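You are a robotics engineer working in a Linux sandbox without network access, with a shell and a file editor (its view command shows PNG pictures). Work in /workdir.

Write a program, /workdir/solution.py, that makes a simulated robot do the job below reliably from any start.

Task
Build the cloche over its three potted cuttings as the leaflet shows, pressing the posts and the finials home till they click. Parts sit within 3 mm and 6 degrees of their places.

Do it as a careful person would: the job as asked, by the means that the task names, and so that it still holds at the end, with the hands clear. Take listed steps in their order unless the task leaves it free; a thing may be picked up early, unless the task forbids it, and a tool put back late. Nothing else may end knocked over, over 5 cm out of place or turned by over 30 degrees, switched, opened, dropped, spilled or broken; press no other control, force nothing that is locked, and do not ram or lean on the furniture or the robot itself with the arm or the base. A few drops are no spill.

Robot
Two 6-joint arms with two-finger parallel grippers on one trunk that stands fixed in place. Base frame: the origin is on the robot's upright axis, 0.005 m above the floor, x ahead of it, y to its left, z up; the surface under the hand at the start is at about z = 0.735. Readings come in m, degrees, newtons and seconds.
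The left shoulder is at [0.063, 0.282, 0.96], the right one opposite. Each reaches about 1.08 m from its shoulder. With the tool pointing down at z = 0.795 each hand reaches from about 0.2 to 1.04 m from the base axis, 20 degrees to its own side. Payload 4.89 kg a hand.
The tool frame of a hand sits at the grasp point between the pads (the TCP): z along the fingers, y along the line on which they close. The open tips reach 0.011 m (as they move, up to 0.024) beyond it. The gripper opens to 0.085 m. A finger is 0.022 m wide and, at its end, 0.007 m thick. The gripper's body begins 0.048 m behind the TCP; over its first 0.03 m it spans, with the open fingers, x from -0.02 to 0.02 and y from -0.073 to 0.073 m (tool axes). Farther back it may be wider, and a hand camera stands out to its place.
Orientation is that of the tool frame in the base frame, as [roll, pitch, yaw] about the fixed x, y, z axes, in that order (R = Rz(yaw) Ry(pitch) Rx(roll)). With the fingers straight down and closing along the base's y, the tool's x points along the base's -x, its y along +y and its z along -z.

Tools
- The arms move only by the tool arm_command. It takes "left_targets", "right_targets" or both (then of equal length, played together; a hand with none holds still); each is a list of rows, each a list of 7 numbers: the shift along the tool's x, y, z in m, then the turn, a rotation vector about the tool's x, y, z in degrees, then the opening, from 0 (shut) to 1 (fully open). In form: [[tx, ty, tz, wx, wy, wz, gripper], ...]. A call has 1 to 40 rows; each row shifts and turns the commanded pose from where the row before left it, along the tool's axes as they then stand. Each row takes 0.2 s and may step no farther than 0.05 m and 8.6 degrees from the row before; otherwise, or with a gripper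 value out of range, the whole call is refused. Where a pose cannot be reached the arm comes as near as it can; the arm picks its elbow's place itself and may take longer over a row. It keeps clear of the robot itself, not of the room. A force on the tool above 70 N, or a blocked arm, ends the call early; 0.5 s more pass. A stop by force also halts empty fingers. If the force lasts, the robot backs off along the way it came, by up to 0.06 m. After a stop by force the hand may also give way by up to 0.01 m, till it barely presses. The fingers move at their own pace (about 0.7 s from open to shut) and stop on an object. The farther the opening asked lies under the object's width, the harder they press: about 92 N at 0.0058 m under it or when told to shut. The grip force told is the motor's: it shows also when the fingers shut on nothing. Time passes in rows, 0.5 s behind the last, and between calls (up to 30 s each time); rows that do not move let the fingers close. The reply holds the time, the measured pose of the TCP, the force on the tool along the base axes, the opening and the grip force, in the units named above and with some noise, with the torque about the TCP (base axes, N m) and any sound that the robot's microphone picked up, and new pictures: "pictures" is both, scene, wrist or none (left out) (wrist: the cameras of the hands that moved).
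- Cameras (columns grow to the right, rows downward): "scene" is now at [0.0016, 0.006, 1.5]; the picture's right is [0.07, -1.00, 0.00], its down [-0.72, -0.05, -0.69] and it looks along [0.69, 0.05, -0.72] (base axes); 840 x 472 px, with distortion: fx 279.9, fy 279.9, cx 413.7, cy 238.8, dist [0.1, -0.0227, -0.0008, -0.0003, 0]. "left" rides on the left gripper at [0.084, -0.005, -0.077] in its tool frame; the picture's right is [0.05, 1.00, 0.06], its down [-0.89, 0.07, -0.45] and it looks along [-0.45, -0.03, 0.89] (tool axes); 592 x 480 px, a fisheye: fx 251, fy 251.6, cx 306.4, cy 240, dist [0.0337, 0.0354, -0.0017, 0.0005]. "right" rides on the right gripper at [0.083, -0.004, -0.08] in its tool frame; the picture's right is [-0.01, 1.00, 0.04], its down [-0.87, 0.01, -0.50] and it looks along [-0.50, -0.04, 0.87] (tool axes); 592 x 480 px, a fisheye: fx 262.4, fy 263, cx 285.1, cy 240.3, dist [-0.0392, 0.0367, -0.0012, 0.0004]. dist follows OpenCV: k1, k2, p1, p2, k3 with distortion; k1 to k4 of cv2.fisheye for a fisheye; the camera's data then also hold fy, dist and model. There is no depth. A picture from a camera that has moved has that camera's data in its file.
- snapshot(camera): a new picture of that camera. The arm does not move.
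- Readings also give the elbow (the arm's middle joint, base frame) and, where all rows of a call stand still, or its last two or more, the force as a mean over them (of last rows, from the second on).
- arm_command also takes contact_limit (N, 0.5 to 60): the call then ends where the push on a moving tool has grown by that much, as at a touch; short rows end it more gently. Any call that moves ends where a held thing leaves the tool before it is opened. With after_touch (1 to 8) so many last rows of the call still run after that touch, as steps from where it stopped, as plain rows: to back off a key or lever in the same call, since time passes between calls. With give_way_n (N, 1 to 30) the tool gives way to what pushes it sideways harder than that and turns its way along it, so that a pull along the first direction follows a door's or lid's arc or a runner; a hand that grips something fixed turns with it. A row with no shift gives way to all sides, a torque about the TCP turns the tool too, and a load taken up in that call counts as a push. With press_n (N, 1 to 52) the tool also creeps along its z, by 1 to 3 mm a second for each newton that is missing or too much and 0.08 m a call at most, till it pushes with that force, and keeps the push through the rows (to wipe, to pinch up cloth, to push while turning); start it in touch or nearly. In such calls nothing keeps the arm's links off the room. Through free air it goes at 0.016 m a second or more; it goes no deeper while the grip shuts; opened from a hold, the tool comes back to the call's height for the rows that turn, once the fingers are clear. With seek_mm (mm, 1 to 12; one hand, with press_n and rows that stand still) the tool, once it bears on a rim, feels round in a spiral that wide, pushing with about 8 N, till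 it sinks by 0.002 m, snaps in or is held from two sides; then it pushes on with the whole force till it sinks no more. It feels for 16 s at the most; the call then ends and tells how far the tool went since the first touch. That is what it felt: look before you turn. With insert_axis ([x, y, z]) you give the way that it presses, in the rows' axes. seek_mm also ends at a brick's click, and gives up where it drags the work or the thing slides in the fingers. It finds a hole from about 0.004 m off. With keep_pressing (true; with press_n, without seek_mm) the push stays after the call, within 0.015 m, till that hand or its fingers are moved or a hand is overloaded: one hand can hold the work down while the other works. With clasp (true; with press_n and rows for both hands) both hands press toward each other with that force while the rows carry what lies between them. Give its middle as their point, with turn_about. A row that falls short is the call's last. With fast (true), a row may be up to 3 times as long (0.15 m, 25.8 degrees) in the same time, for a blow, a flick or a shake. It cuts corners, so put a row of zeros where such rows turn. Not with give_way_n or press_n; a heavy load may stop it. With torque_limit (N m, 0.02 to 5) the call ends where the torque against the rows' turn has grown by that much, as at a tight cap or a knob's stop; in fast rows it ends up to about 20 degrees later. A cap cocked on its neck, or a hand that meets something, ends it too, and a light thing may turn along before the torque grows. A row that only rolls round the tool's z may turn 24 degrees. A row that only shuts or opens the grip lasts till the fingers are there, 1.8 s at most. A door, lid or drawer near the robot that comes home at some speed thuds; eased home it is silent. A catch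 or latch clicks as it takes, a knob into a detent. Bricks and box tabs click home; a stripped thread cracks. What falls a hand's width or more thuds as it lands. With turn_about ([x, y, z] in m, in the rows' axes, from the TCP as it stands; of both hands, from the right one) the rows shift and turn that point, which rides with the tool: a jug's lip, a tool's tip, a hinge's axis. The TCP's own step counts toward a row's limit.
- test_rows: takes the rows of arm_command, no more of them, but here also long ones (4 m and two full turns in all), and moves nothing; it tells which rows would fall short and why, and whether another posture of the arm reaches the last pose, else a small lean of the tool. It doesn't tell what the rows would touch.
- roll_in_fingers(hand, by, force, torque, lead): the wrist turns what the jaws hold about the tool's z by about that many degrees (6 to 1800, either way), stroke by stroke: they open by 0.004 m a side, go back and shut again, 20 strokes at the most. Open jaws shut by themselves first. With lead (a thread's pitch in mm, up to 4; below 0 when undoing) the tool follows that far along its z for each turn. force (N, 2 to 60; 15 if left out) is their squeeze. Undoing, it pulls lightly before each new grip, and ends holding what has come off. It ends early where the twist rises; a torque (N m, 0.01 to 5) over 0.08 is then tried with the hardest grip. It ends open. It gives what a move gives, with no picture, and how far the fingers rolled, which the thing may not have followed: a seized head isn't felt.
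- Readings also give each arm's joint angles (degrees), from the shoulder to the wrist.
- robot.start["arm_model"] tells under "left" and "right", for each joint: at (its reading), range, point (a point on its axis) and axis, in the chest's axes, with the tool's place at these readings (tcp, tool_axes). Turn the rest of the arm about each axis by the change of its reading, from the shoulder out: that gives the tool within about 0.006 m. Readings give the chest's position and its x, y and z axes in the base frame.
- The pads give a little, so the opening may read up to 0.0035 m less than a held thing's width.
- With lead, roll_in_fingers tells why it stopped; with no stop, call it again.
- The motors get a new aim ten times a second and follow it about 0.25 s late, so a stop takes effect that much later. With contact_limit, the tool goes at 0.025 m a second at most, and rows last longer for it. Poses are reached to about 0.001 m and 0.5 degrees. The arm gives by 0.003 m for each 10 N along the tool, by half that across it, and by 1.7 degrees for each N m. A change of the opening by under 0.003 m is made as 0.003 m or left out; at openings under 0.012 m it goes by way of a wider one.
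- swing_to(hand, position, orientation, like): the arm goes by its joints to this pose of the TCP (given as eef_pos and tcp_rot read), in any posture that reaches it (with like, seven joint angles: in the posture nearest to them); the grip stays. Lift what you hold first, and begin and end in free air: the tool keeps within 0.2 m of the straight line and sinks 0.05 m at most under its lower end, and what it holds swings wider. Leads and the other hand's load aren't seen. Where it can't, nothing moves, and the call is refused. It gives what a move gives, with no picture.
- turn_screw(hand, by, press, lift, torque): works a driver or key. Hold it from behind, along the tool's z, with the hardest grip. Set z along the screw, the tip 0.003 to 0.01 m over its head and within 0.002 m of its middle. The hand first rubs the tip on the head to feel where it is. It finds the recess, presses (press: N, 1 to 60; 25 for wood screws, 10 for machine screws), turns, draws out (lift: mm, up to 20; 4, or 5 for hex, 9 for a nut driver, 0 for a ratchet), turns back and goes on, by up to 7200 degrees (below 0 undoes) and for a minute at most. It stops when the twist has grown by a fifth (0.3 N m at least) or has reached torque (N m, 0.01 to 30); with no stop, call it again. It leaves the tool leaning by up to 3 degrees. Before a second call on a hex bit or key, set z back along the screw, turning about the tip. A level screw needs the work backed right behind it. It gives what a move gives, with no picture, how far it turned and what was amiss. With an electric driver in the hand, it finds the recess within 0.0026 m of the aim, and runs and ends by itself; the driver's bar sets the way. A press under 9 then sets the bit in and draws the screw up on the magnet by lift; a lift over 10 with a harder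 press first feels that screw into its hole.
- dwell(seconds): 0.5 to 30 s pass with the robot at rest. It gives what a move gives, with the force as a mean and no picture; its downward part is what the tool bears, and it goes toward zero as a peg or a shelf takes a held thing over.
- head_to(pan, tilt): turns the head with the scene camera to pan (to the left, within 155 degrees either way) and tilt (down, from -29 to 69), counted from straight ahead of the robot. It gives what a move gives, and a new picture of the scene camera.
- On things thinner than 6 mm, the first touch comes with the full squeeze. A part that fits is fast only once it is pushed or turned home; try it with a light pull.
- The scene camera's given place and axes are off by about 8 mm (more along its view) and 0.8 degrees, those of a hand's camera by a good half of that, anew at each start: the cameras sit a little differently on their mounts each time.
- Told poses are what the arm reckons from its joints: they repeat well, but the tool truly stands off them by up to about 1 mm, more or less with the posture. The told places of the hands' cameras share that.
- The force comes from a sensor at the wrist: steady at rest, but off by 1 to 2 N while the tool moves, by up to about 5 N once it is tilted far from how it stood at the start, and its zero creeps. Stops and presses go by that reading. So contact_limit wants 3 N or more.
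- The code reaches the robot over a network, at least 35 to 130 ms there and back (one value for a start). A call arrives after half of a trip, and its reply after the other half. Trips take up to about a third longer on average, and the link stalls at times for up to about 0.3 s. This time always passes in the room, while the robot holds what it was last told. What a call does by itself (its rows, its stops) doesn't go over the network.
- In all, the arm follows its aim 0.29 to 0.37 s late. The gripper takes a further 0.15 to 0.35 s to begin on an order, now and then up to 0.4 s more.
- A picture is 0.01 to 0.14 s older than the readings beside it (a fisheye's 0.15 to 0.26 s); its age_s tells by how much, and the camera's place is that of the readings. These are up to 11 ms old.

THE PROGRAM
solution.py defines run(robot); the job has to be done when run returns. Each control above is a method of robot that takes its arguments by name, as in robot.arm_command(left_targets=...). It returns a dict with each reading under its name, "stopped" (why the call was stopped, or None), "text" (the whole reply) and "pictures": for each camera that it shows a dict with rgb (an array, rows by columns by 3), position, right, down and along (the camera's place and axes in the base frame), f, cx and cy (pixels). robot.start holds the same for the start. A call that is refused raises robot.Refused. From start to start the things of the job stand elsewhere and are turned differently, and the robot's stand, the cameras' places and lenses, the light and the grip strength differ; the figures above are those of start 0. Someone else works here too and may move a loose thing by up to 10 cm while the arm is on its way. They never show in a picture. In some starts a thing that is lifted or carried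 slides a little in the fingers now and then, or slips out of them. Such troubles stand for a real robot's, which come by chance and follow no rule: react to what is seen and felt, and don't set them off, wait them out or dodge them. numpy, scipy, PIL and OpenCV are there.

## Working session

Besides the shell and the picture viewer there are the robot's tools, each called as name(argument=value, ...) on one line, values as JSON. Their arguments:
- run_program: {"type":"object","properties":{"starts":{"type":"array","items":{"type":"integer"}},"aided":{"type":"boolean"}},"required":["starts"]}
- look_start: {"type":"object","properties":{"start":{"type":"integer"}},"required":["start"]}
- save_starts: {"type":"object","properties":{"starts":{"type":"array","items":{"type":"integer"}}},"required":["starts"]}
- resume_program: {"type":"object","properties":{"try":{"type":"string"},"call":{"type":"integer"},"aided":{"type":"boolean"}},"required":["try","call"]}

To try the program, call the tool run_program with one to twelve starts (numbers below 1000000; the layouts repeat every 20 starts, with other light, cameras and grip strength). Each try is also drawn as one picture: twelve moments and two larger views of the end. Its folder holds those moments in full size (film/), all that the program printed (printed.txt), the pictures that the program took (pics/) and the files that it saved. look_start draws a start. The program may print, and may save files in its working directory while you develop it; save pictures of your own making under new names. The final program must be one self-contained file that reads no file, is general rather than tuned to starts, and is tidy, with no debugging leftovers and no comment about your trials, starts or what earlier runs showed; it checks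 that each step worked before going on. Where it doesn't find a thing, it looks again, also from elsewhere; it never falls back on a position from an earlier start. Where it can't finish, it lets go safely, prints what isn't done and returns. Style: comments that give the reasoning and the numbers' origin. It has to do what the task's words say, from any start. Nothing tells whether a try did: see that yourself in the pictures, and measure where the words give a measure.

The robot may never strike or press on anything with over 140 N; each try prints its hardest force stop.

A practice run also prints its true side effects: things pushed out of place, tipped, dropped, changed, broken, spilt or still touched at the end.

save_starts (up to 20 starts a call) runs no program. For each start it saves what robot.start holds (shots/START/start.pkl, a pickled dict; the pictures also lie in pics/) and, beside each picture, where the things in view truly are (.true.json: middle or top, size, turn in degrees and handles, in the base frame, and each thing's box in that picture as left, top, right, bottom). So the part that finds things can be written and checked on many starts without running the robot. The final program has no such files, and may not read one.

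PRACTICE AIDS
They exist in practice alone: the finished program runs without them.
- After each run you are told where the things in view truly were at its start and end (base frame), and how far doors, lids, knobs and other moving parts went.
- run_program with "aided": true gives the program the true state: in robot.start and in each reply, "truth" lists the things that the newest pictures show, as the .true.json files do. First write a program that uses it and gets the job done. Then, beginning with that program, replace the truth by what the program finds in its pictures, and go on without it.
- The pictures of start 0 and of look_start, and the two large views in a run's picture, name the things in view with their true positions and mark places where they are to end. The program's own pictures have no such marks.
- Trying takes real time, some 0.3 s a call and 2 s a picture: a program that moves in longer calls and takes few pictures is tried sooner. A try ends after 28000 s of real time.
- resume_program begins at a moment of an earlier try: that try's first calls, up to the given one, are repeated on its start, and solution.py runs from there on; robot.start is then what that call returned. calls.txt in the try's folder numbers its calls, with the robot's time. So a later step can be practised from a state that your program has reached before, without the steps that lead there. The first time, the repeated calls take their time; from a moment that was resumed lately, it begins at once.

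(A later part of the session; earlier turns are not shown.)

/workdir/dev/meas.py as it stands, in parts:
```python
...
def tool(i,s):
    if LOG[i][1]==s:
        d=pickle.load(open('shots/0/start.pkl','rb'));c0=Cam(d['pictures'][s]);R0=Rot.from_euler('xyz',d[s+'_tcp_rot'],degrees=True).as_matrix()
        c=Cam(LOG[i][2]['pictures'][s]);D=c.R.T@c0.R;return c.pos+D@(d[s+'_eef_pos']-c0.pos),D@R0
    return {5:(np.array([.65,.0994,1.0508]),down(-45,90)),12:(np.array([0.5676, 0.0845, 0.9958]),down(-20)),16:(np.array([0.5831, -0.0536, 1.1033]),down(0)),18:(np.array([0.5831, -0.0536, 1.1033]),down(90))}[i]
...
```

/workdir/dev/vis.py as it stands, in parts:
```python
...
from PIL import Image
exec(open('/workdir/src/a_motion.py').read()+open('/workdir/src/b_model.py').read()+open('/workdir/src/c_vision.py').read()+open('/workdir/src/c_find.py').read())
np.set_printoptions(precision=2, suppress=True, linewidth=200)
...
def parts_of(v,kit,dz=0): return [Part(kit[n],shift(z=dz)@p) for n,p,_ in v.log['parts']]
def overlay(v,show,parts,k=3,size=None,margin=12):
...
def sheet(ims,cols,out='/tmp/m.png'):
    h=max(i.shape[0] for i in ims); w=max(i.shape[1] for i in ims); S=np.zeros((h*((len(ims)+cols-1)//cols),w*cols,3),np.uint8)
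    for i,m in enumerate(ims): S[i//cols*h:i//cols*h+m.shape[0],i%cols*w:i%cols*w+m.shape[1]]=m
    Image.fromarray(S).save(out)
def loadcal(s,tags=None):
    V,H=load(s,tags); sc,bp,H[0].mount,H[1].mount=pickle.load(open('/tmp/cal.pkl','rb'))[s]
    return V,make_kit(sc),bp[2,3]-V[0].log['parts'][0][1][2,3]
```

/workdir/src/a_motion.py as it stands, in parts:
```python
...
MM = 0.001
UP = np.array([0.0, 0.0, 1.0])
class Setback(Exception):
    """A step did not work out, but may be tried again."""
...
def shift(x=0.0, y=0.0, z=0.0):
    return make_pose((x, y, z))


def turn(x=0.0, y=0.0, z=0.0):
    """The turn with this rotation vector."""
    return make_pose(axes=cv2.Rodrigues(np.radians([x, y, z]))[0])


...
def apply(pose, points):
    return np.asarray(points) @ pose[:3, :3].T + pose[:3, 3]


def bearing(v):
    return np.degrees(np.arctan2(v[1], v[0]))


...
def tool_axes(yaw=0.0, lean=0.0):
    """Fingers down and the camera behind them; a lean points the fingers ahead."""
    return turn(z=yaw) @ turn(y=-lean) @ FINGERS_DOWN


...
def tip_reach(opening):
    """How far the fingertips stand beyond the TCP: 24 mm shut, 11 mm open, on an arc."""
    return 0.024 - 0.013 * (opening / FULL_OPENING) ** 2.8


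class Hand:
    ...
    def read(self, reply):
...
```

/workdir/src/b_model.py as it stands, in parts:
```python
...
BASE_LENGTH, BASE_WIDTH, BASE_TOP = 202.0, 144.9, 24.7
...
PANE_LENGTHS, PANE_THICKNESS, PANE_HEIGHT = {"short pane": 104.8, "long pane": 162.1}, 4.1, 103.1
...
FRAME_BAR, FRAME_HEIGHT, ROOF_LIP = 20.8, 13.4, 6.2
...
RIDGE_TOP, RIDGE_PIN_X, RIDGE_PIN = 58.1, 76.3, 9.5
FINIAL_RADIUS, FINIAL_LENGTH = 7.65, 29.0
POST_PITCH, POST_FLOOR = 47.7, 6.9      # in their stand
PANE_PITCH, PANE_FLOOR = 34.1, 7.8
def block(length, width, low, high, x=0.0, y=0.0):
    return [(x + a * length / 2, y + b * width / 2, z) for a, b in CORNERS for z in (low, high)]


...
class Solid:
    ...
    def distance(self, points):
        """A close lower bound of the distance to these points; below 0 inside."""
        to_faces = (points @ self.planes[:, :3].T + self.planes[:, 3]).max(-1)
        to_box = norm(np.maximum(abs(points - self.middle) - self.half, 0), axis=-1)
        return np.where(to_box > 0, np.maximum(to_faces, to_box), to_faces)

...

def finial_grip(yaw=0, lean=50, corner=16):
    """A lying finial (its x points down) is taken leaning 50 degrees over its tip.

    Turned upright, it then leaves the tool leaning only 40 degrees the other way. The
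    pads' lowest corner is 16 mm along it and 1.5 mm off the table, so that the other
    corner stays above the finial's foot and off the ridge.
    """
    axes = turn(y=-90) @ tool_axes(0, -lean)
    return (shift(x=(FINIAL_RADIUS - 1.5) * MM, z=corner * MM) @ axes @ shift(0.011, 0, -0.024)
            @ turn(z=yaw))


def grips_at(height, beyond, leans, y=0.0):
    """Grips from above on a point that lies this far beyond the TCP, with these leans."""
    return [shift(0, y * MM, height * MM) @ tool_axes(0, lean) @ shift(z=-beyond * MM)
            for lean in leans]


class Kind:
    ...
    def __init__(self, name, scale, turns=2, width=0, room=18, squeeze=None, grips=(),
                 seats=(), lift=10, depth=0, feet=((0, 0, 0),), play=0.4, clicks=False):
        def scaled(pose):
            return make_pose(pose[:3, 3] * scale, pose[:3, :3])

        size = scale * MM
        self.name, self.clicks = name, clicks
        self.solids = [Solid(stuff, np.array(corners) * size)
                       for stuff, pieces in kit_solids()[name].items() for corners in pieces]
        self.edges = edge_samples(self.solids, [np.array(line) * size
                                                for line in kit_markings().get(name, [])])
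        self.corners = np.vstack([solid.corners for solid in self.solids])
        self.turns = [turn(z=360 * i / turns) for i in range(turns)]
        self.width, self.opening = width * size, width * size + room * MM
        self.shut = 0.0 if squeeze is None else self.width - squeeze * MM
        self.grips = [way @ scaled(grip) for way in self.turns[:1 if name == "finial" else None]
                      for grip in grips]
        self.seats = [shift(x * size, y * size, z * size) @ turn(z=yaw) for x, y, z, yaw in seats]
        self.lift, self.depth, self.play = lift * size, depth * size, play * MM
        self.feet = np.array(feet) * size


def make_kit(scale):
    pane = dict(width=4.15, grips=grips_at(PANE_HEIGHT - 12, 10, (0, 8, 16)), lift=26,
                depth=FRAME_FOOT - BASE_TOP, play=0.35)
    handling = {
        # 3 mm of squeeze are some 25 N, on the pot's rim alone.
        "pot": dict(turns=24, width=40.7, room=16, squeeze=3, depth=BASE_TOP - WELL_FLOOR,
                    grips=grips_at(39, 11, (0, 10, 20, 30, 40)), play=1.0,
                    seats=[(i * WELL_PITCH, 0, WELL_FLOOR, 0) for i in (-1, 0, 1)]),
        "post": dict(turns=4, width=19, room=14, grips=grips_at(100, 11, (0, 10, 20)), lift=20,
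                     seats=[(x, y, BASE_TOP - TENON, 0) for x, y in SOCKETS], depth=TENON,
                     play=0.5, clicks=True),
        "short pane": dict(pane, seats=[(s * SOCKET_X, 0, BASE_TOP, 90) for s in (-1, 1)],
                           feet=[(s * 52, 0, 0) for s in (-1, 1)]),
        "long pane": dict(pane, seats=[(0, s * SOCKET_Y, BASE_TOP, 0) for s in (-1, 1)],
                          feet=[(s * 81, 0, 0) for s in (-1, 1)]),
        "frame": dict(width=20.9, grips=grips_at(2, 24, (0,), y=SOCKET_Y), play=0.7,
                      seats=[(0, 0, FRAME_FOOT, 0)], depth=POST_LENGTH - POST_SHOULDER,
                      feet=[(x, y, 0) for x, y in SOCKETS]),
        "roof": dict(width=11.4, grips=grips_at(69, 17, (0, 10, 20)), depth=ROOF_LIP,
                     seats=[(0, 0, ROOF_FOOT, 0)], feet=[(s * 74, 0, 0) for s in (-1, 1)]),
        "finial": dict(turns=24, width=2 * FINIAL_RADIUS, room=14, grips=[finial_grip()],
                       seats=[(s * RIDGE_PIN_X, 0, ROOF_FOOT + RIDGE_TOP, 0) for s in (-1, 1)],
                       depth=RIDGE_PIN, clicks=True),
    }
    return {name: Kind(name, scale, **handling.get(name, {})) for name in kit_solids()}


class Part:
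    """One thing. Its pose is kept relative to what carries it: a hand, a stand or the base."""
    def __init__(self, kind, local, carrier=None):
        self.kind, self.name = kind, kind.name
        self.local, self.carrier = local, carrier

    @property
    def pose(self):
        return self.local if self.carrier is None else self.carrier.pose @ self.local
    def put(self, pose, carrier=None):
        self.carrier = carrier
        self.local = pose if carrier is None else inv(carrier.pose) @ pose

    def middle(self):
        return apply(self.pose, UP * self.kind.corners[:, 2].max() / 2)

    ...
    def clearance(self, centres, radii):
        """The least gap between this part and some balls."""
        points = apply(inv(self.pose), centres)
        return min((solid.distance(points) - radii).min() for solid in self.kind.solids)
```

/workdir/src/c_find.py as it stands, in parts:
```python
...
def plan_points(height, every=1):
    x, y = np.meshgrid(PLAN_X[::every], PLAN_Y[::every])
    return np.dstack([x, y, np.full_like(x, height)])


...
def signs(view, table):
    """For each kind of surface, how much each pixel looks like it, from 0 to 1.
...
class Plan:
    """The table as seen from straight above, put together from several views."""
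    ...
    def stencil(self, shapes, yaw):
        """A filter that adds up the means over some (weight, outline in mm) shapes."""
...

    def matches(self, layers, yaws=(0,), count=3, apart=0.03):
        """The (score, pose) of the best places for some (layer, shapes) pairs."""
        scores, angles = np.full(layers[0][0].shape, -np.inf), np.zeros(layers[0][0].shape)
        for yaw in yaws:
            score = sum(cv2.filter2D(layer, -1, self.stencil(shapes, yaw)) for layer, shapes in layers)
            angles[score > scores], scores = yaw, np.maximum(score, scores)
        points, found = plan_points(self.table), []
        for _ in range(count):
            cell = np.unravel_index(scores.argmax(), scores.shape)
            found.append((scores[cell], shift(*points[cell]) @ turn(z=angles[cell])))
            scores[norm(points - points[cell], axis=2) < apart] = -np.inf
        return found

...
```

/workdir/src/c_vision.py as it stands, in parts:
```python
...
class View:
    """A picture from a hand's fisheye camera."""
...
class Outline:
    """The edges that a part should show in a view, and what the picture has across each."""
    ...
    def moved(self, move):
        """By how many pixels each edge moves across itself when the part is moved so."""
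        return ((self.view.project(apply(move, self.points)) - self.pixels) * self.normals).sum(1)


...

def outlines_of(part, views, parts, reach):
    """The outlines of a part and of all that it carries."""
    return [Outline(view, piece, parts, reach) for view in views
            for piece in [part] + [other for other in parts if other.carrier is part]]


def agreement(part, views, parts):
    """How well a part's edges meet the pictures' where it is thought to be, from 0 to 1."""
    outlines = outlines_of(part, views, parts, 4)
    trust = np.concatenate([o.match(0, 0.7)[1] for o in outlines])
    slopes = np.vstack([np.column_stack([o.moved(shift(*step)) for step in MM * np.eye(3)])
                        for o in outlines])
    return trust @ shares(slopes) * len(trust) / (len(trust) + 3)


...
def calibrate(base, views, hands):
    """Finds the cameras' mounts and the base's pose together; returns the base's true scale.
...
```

View /tmp/leaf.png

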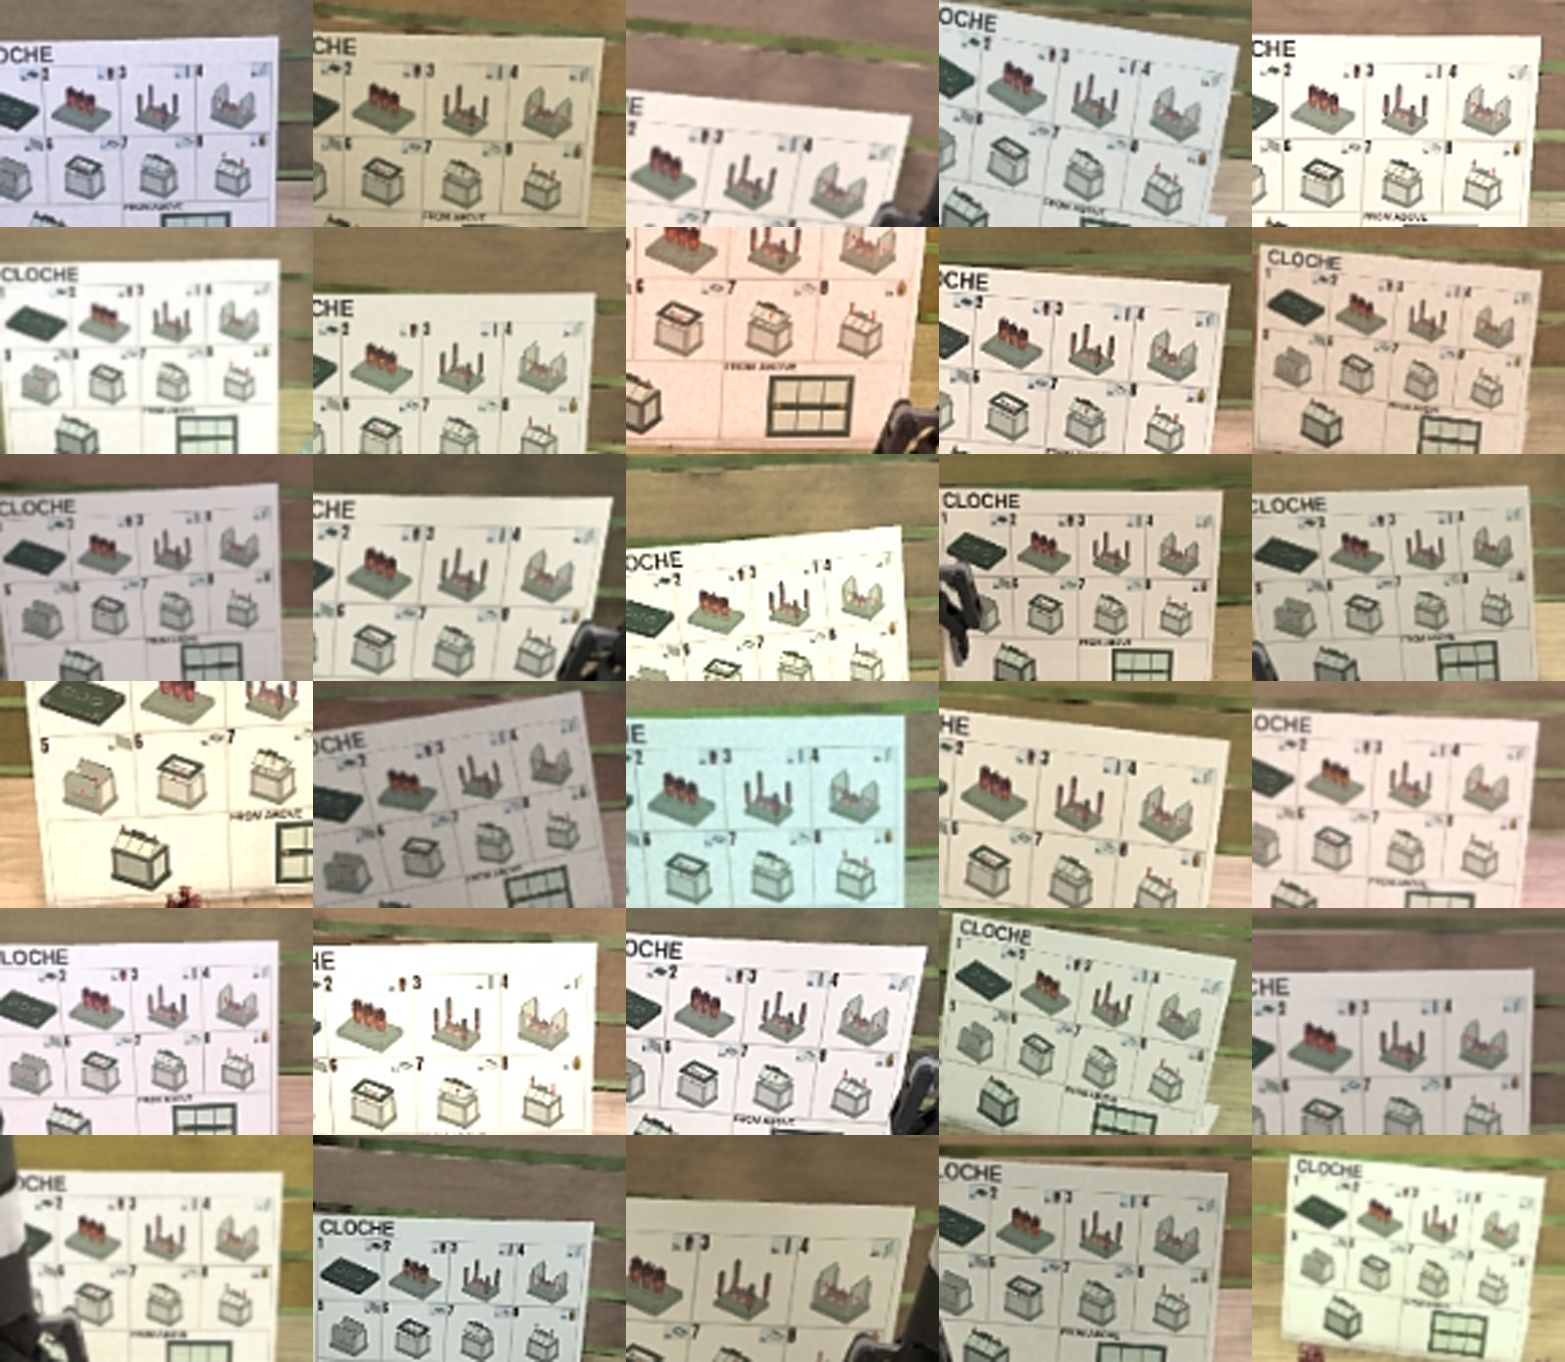

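```bash
cd /workdir && cp -r src dev/src_old && python - <<'E'
s=open('src/b_model.py').read()
a=s.index("def finial_grip"); b=s.index("def grips_at")
s=s[:a]+'''LYING = shift(-12 * MM, 0, FINIAL_RADIUS * MM) @ turn(y=90)     # a finial, its tip towards x
NOWHERE = shift(z=-10)      # where a part is put that has not been found


def lying_grip(yaw, lean):
    """A grip on a lying finial, with the hand leaning over its tip.

    One corner of the 22 mm wide pads is 2 mm off the table, and the other one 2 mm short
    of the finial's foot, so that it too clears the table once the finial stands.
    """
    corner = 2 + 22 * np.cos(np.radians(lean))
    return (shift(x=(FINIAL_RADIUS - 2) * MM, z=corner * MM) @ turn(y=-90) @ tool_axes(0, -lean)
            @ shift(0.011, 0, -tip_reach(0)) @ turn(z=yaw))


'''+s[b:]
s=s.replace("""grips=[finial_grip()],""","""grips=grips_at(4, 24, (0,)),""")
s=s.replace("""        self.grips = [way @ scaled(grip) for way in self.turns[:1 if name == "finial" else None]
                      for grip in grips]""","""        self.grips = [way @ scaled(grip) for way in self.turns for grip in grips]""")
s=s.replace("""        self.local, self.carrier = local, carrier

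""","""        self.local, self.carrier = local, carrier
        self.haunts = []    # (pose, carrier): where it may be if it is lost from the hand

""")
s=s.replace("""    def middle(self):""","""    def is_found(self):
        return self.pose[2, 3] > 0

    def is_upright(self):
        return self.pose[2, 2] > 0.7

    def middle(self):""")
open('src/b_model.py','w').write(s)

s=open('src/c_vision.py').read()
a=s.index("def outlines_of"); b=s.index("def agreement")
s=s[:a]+'''def landmarks(part, parts):
    """What a part is known by: itself and its load, or the frame or roof that covers them."""
    load = [other for other in parts if other.carrier is part]
    covers = [other for name in ("roof", "frame") for other in load if other.name == name]
    return covers[:1] or [part] + load


def outlines_of(part, views, parts, reach):
    return [Outline(view, piece, parts, reach) for view in views for piece in landmarks(part, parts)]


'''+s[b:]
open('src/c_vision.py','w').write(s)

s=open('src/c_find.py').read()
a=s.index("    def matches")
s=s[:a]+'''    def matches(self, layers, yaws=(0,), count=4, apart=0.03):
        """The poses on the table that suit some (layer, shapes) pairs best."""
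        scores, angles = np.full(layers[0][0].shape, -np.inf), np.zeros(layers[0][0].shape)
        for yaw in yaws:
            score = sum(cv2.filter2D(layer, -1, self.stencil(shapes, yaw)) for layer, shapes in layers)
            angles[score > scores], scores = yaw, np.maximum(score, scores)
        points, found, least = plan_points(self.table), [], max(0.03, scores.max() / 4)
        while len(found) < count and scores.max() > least:
            cell = np.unravel_index(scores.argmax(), scores.shape)
            found.append(shift(*points[cell]) @ turn(z=angles[cell]))
            scores[norm(points - points[cell], axis=2) < apart] = -np.inf
        return found

    def candidates(self, part, pieces):
        """The likeliest poses of a part on the table, by these landmarks of it."""
        def patch(length, width, x=0.0, y=0.0):
            return block(length, width, 0, 0, x, y)

        def contrast(length, width, margin, weight=1.0, place=(0, 0)):
            """The mean over a rectangle less the mean over a margin round it."""
            inner, outer = length * width, (length + 2 * margin) * (width + 2 * margin)
            weight *= outer / (outer - inner)
            return [(weight, patch(length, width, *place)),
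                    (-weight, patch(length + 2 * margin, width + 2 * margin, *place))]

        name, yaws = pieces[0].name, range(0, 180, 4)
        foot = (pieces[0].pose[2, 3] - part.pose[2, 3]) / self.size
        slots = [(piece.name, piece.local[:2, 3] / self.size) for piece in pieces[1:]]
        if name == "base":
            shapes = contrast(BASE_LENGTH, BASE_WIDTH, 20)
            return self.matches([(self.layer("paint", BASE_TOP), shapes)], yaws, apart=0.1)
        if name == "frame":
            shapes = contrast(151, 94, 21, -0.8) + contrast(192, 135, 20, 0.4)
            return self.matches([(self.layer("paint", foot + FRAME_HEIGHT), shapes)], yaws, apart=0.1)
        if name == "roof":
            return self.matches([(self.layer("paint", foot + RIDGE_TOP), contrast(178, 17, 25)),
                                 (self.layer("paint", foot + 12), contrast(178, 122, 25, 0.5))],
                                yaws, count=10, apart=0.05)
        if name == "pot":
            return self.matches([(self.layer("leaf", z), contrast(32, 32, 8, 0.5)) for z in (40, 60)],
                                count=8, apart=0.035)
        if name == "finial":
            places = self.matches([(self.layer("brass", 9), contrast(22, 12, 10))],
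                                  range(0, 180, 15), count=8, apart=0.02)
            return [place @ way for place in places for way in (LYING, turn(z=180) @ LYING, shift())]
        if name == "post stand" and slots:
            layer = np.sort([self.layer("groove", z) for z in (40, 60, 80, 100)], 0)[:2].mean(0)
            shapes = [s for _, place in slots for s in contrast(16, 16, 16, 1 / len(slots), place)]
            return self.matches([(layer, shapes)], range(0, 360, 4), count=3)
        if name == "pane stand" and slots:
            layer = self.layer("acrylic", PANE_FLOOR + PANE_HEIGHT)
            shapes = [s for pane, place in slots
                      for s in contrast(PANE_LENGTHS[pane], 4, 12, 1 / len(slots), place)]
            return self.matches([(layer, shapes)], range(0, 360, 3), count=3)
        return []
'''
open('src/c_find.py','w').write(s)
E
cat > src/c_world.py <<'E'


# ---------------------------------------------------------------------------
# Keeping track of the parts
# ---------------------------------------------------------------------------

SEEN = 0.42     # agreement: a part in its place gives 0.45 to 0.85, the bare table 0.15 to 0.35


class World:
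    """Where the parts are, as far as the cameras and the hands have told."""

    def __init__(self, robot, hands):
        self.robot, self.hands = robot, hands
        self.table = 0.74       # to within 15 mm, till the base has been measured
        self.unpack(1.0)

    def unpack(self, scale):
        """Lists the kit at this scale, with nothing found yet."""
        self.scale, self.kit = scale, make_kit(scale)
        names = ["base", "post stand", "pane stand", "frame", "roof"] + 3 * ["pot"] + 2 * ["finial"]
        self.parts = [Part(self.kit[name], NOWHERE) for name in names]
        self.base, posts, panes = self.parts[:3]
        for slot, pane in zip(np.arange(4) - 1.5, np.repeat(list(PANE_LENGTHS), 2)):
            for name, place, stand in (("post", (slot * POST_PITCH, 0, POST_FLOOR), posts),
                                       (pane, (0, slot * PANE_PITCH, PANE_FLOOR), panes)):
                self.parts.append(Part(self.kit[name], shift(*np.multiply(place, scale * MM)), stand))

    def others(self, part=None):
        return [other for other in self.parts if other is not part and other.is_found()]

    def built(self):
        return [part for part in self.parts if part.carrier is self.base]

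    def loose(self):
        return [part for part in self.others()
                if part.kind.seats and part.carrier not in (self.base, *self.hands)]

    def missing(self):
        return [part for part in self.parts if part.carrier is None and not part.is_found()]

    def load(self, hand):
        return next((part for part in self.parts if part.carrier is hand), None)

    def top_near(self, way, sweep):
        """The height of what stands near a way; at least a post's, as things may have been moved."""
        corners = np.vstack([part.corners() for part in self.parts if part.carrier not in self.hands])
        near = norm(corners[:, None, :2] - way, axis=2).min(1) < sweep + 0.1
        return corners[near, 2].max(initial=self.table + 0.14)

    def mark_out(self):
        """Notes the ground that the kit takes up: that much is surely table."""
        corners = np.vstack([part.corners() for part in self.others()])[:, :2]
        self.borders, self.far_edge = ConvexHull(corners).equations, corners[:, 0].max()

    def beyond_ground(self, points):
        return (points[..., :2] @ self.borders[:, :2].T + self.borders[:, 2]).max()

    def free_places(self, part):
        """Places on the table with room all round."""
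        places = plan_points(self.table + 0.01, 24).reshape(-1, 1, 3)
        return [shift(*place[0, :2], self.table) for place in places
                if self.beyond_ground(place) < -0.03
                and all(other.clearance(place, 0.05) > 0 for other in self.others(part))]

    # Looking ----------------------------------------------------------------

    def look(self, hand):
        return View(self.robot.snapshot(camera=hand.side)["pictures"][hand.side], hand)

    def best_fit(self, part, places, views, span):
        """Fits a part near each (pose, carrier) and leaves it at the best; tells if it was seen."""
        best, where = SEEN, (part.pose, part.carrier)
        for pose, carrier in places:
            part.put(pose, carrier)
            near = sorted(views, key=lambda view: distance(view.tool, pose))[:4]
            is_round = len(part.kind.turns) > 4 and part.is_upright()
            found = fit(part, near, self.others(), (span, span, 0, 0, 0, 0 if is_round else 2 * span))
            if found > best:
                best, where = found, (part.pose, carrier)
        part.put(*where)
        return best > SEEN

    def locate(self, part, views):
        """Corrects a part's pose by these views; tells whether it is still there."""
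        # The posts stand in round holes, turned any way.
        yaws = (0, -30, 30) if part.name == "post" else (0,)
        return self.best_fit(part, [(part.pose @ turn(z=yaw), part.carrier) for yaw in yaws], views, 7)

    def take_stock(self, views):
        """Checks all that stands on the table, and seeks what is not where it was."""
        for part in self.others():
            if part.carrier is None and not self.locate(part, views):
                part.put(NOWHERE)
        plan = Plan(views, self.table, self.scale)
        for part in self.missing():
            poses = [pose for pose in plan.candidates(part, landmarks(part, self.parts))
                     if all(other.clearance(pose[None, :3, 3] + 0.01 * UP, 0.005) > 0
                            for other in self.others())]
            if part is self.base:
                poses += [pose @ turn(z=180) for pose in poses]
            self.best_fit(part, part.haunts + [(pose, None) for pose in poses], views, 9)
        for part in self.loose():
            if part.carrier is not None:
                self.locate(part, views)

    def measure(self, views):
        """Takes the cameras' mounts, the table's height and the kit's scale from the base."""
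        scale = calibrate(self.base, views, self.hands)
        pose = self.base.pose
        self.unpack(scale)
        self.base.put(pose)
        if np.percentile([agreement(self.base, [view], [self.base]) for view in views], 20) < SEEN:
            for hand in self.hands:
                hand.mount = np.zeros(6)
            self.unpack(1.0)
            raise Setback("the base's edges do not show where they should")
        self.table = pose[2, 3]

    def note_grip(self, part, hand):
        """Corrects a part's pose in the hand, so that the camera's errors cancel at its seat."""
        is_wide = len(part.kind.feet) > 1
        fit(part, [self.look(hand)], self.others(),
            (2 * is_wide, 1.5, 0, 0.7, 0, 1.5 * is_wide), hand.pose)

    def note_slide(self, part, view):
        """Sees whether the held part has slid; one view tells that only where it is plain."""
        pose, before = part.pose, agreement(part, [view], self.others())
        level = shift(*view.tool[:3, 3]) @ turn(z=bearing(view.tool[:3, 1]) - 90)
        part.put(shift(z=-7 * MM) @ pose, part.carrier)
        if fit(part, [view], self.others(), (2, 0, 20, 0, 3, 0), level) < max(SEEN, before + 0.17):
            part.put(pose, part.carrier)

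    def shows_seated(self, part, view):
        """Whether a view shows a part on the base within the 3 mm that the job allows."""
        self.locate(self.base, [view])
        seat = part.local
        found = fit(part, [view], self.others(), (2.5, 2.5, 2.5, 0, 0, 0))
        part.local = seat
        return found > SEEN
E
cat > dev/t_stock.py <<'E'
from vis import *
exec(open('/workdir/src/c_world.py').read())
_fit=fit; Q=[]
def fit(p,*a,**k):
    q=_fit(p,*a,**k); Q.append((p.name,q,p.pose)); return q
for s in range(int(sys.argv[1]),12,2):
    V,H=load(s,('survey','cal')); S=[v for v in V if v.tag=='survey']; C=[v for v in V if v.tag=='cal']; t0=time.time()
    w=World(None,H); w.base.put(Plan(S,w.table,1).candidates(w.base,[w.base])[0]); w.measure(C); Q.clear(); w.take_stock(S)
    T=parts_of(V[0],w.kit); o=[]
    def err(n,P):
        c=apply(P,[0,0,.014]); t=min((t for t in T if t.name==n),key=lambda t:norm(apply(t.pose,[0,0,.014])-c)); ax=2 if n=='finial' else 0; m={'post':90}.get(n,180)
        return norm((apply(t.pose,[0,0,.014])-c)[:2])*1e3, 0 if n=='pot' else abs((bearing(P[:3,ax])-bearing(t.pose[:3,ax])+m/2)%m-m/2)
    for n in w.kit:
        E=np.array([err(n,p.pose) if p.is_found() else (999,0) for p in w.parts if p.name==n]).max(0)
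        good=[agreement(p,sorted(S,key=lambda v:distance(v.tool,p.pose))[:4],w.others()) for p in w.parts if p.name==n]
        bad=[q for m,q,P in Q if m==n and max(err(n,P))>10]
        o.append('%s %.0f,%.0f %.2f/%.2f'%(n[:2]+n[-2:],*E,min(good),max(bad+[0])))
    print(s,'dz %.1f'%((w.table-T[0].pose[2,3])*1e3),*o,'%.0fs'%(time.time()-t0),sep='|',flush=True)
E
cd dev; export OMP_NUM_THREADS=1; python t_stock.py 0 > /tmp/f0.txt 2>&1 & python t_stock.py 1 >/tmp/f1.txt 2>&1; wait; cat /tmp/f0.txt /tmp/f1.txt
```

```text
0|dz -0.5|base 1,0 0.74/0.00|poot 1,0 0.67/0.00|post 1,3 0.63/0.56|shne 1,0 0.65/0.00|lone 2,0 0.61/0.00|frme 1,0 0.60/0.21|roof 2,0 0.54/0.37|fial 10,5 0.56/0.36|pond 1,0 0.64/0.43|pand 1,0 0.61/0.38|16s
2|dz 0.1|base 1,0 0.79/0.00|poot 1,0 0.65/0.00|post 1,2 0.69/0.55|shne 1,1 0.66/0.00|lone 1,0 0.66/0.00|frme 1,0 0.63/0.29|roof 1,0 0.69/0.43|fial 2,7 0.60/0.51|pond 0,2 0.70/0.20|pand 1,0 0.67/0.42|16s
4|dz -0.1|base 1,0 0.75/0.00|poot 1,0 0.59/0.00|post 1,1 0.55/0.45|shne 1,0 0.50/0.00|lone 1,0 0.62/0.00|frme 1,0 0.76/0.36|roof 1,1 0.58/0.26|fial 1,3 0.57/0.59|pond 2,1 0.55/0.36|pand 1,0 0.58/0.36|18s
6|dz -1.0|base 1,0 0.78/0.00|poot 1,0 0.69/0.00|post 1,5 0.67/0.57|shne 1,1 0.63/0.00|lone 0,0 0.62/0.00|frme 0,0 0.73/0.40|roof 0,0 0.63/0.38|fial 1,2 0.62/0.57|pond 2,1 0.67/0.43|pand 0,0 0.61/0.38|16s
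8|dz -0.5|base 1,0 0.73/0.00|poot 3,0 0.61/0.00|post 999,0 0.15/0.00|shne 2,0 0.50/0.00|lone 2,1 0.51/0.00|frme 2,1 0.68/0.31|roof 1,0 0.55/0.38|fial 1,2 0.57/0.54|pond 999,0 0.18/0.18|pand 1,0 0.55/0.35|14s
10|dz 1.0|base 0,0 0.75/0.00|poot 1,0 0.56/0.00|post 1,2 0.58/0.48|shne 0,0 0.60/0.00|lone 1,0 0.60/0.00|frme 1,0 0.62/0.30|roof 0,0 0.63/0.36|fial 1,3 0.64/0.45|pond 2,1 0.57/0.35|pand 1,0 0.57/0.35|17s
1|dz -0.6|base 0,0 0.85/0.00|poot 1,0 0.70/0.00|post 1,1 0.74/0.56|shne 1,0 0.73/0.00|lone 1,0 0.70/0.00|frme 0,0 0.83/0.40|roof 1,0 0.68/0.22|fial 1,1 0.76/0.59|pond 2,2 0.73/0.40|pand 1,0 0.69/0.43|17s
3|dz -1.2|base 1,0 0.77/0.00|poot 2,0 0.56/0.00|post 2,3 0.53/0.53|shne 1,1 0.52/0.00|lone 1,1 0.54/0.00|frme 1,0 0.70/0.33|roof 0,1 0.66/0.40|fial 2,3 0.49/0.49|pond 2,3 0.55/0.38|pand 1,0 0.53/0.35|16s
5|dz -0.5|base 1,0 0.78/0.00|poot 1,0 0.60/0.00|post 1,2 0.57/0.51|shne 1,0 0.57/0.00|lone 2,0 0.56/0.00|frme 1,0 0.77/0.25|roof 1,0 0.63/0.15|fial 9,2 0.54/0.40|pond 1,1 0.58/0.36|pand 1,0 0.57/0.35|15s
7|dz -0.6|base 1,1 0.82/0.00|poot 1,0 0.66/0.00|post 1,4 0.60/0.55|shne 1,0 0.63/0.00|lone 2,0 0.64/0.00|frme 2,0 0.64/0.30|roof 1,0 0.67/0.41|fial 7,5 0.60/0.59|pond 1,0 0.62/0.36|pand 1,0 0.62/0.40|18s
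9|dz 0.3|base 1,0 0.84/0.00|poot 1,0 0.70/0.00|post 1,1 0.59/0.46|shne 1,0 0.55/0.00|lone 1,0 0.55/0.00|frme 1,0 0.81/0.37|roof 1,1 0.68/0.43|fial 0,2 0.68/0.45|pond 1,0 0.60/0.34|pand 1,0 0.57/0.38|20s
11|dz -0.0|base 1,0 0.80/0.00|poot 1,0 0.73/0.22|post 1,1 0.68/0.47|shne 1,0 0.71/0.00|lone 1,1 0.75/0.00|frme 1,0 0.81/0.40|roof 1,0 0.64/0.39|fial 1,0 0.75/0.65|pond 1,1 0.69/0.42|pand 2,0 0.70/0.41|19s
```

```bash
cd /workdir/dev; export OMP_NUM_THREADS=1; cat > t_fin.py <<'E'
from vis import *
exec(open('/workdir/src/c_world.py').read())
ims=[]
for s in (0,3,4,5,7,1):
    V,kit,dz=loadcal(s); S=[v for v in V if v.tag=='survey']; P=parts_of(V[0],kit,dz)
    for p in P:
        if p.name!='finial': continue
        near=sorted(S,key=lambda v:distance(v.tool,p.pose))[:4]; A=p.pose; R=[]
        for T in (A,A@shift(z=.029)@turn(x=180)):
            p.put(T); R.append((fit(p,near,P,(3,3,0,0,0,5)),p.pose))
        print(s,[round(r[0],2) for r in R]); p.put(max(R,key=lambda r:r[0])[1])
        L=[v for v in V if v.tag=='locate' and v.name=='finial' and distance(v.tool,p.pose)<.15][:1]
        for v in (L+near)[:3]: ims.append(overlay(v,[p],P,size=240,margin=6))
sheet(ims,6)
V,kit,dz=loadcal(8,('survey',)); P=parts_of(V[0],kit,dz); p=next(p for p in P if p.name=='post stand'); print(p.pose[:3,3]); pl=Plan(V,P[0].pose[2,3],1.)
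near=sorted(V,key=lambda v:distance(v.tool,p.pose))[:2]
B=np.sort([pl.layer("groove", z) for z in (40,60,80,100)], 0)[:2].mean(0)
sheet([v.rgb.astype(np.uint8) for v in near]+[np.dstack([signs(near[0],P[0].pose[2,3])['groove']*255]*3).astype(np.uint8),np.dstack([B.T[::-1,::-1]*255]*3).astype(np.uint8)],2,'/tmp/m2.png')
E
python t_fin.py
```

```text
0 [np.float64(0.72), np.float64(0.3)]
0 [np.float64(0.68), np.float64(0.55)]
3 [np.float64(0.55), np.float64(0.31)]
3 [np.float64(0.69), np.float64(0.4)]
4 [np.float64(0.35), np.float64(0.69)]
4 [np.float64(0.36), np.float64(0.59)]
5 [np.float64(0.69), np.float64(0.33)]
5 [np.float64(0.63), np.float64(0.31)]
7 [np.float64(0.74), np.float64(0.59)]
7 [np.float64(0.76), np.float64(0.38)]
1 [np.float64(0.37), np.float64(0.74)]
1 [np.float64(0.48), np.float64(0.81)]
[0.6  0.29 0.75]
```

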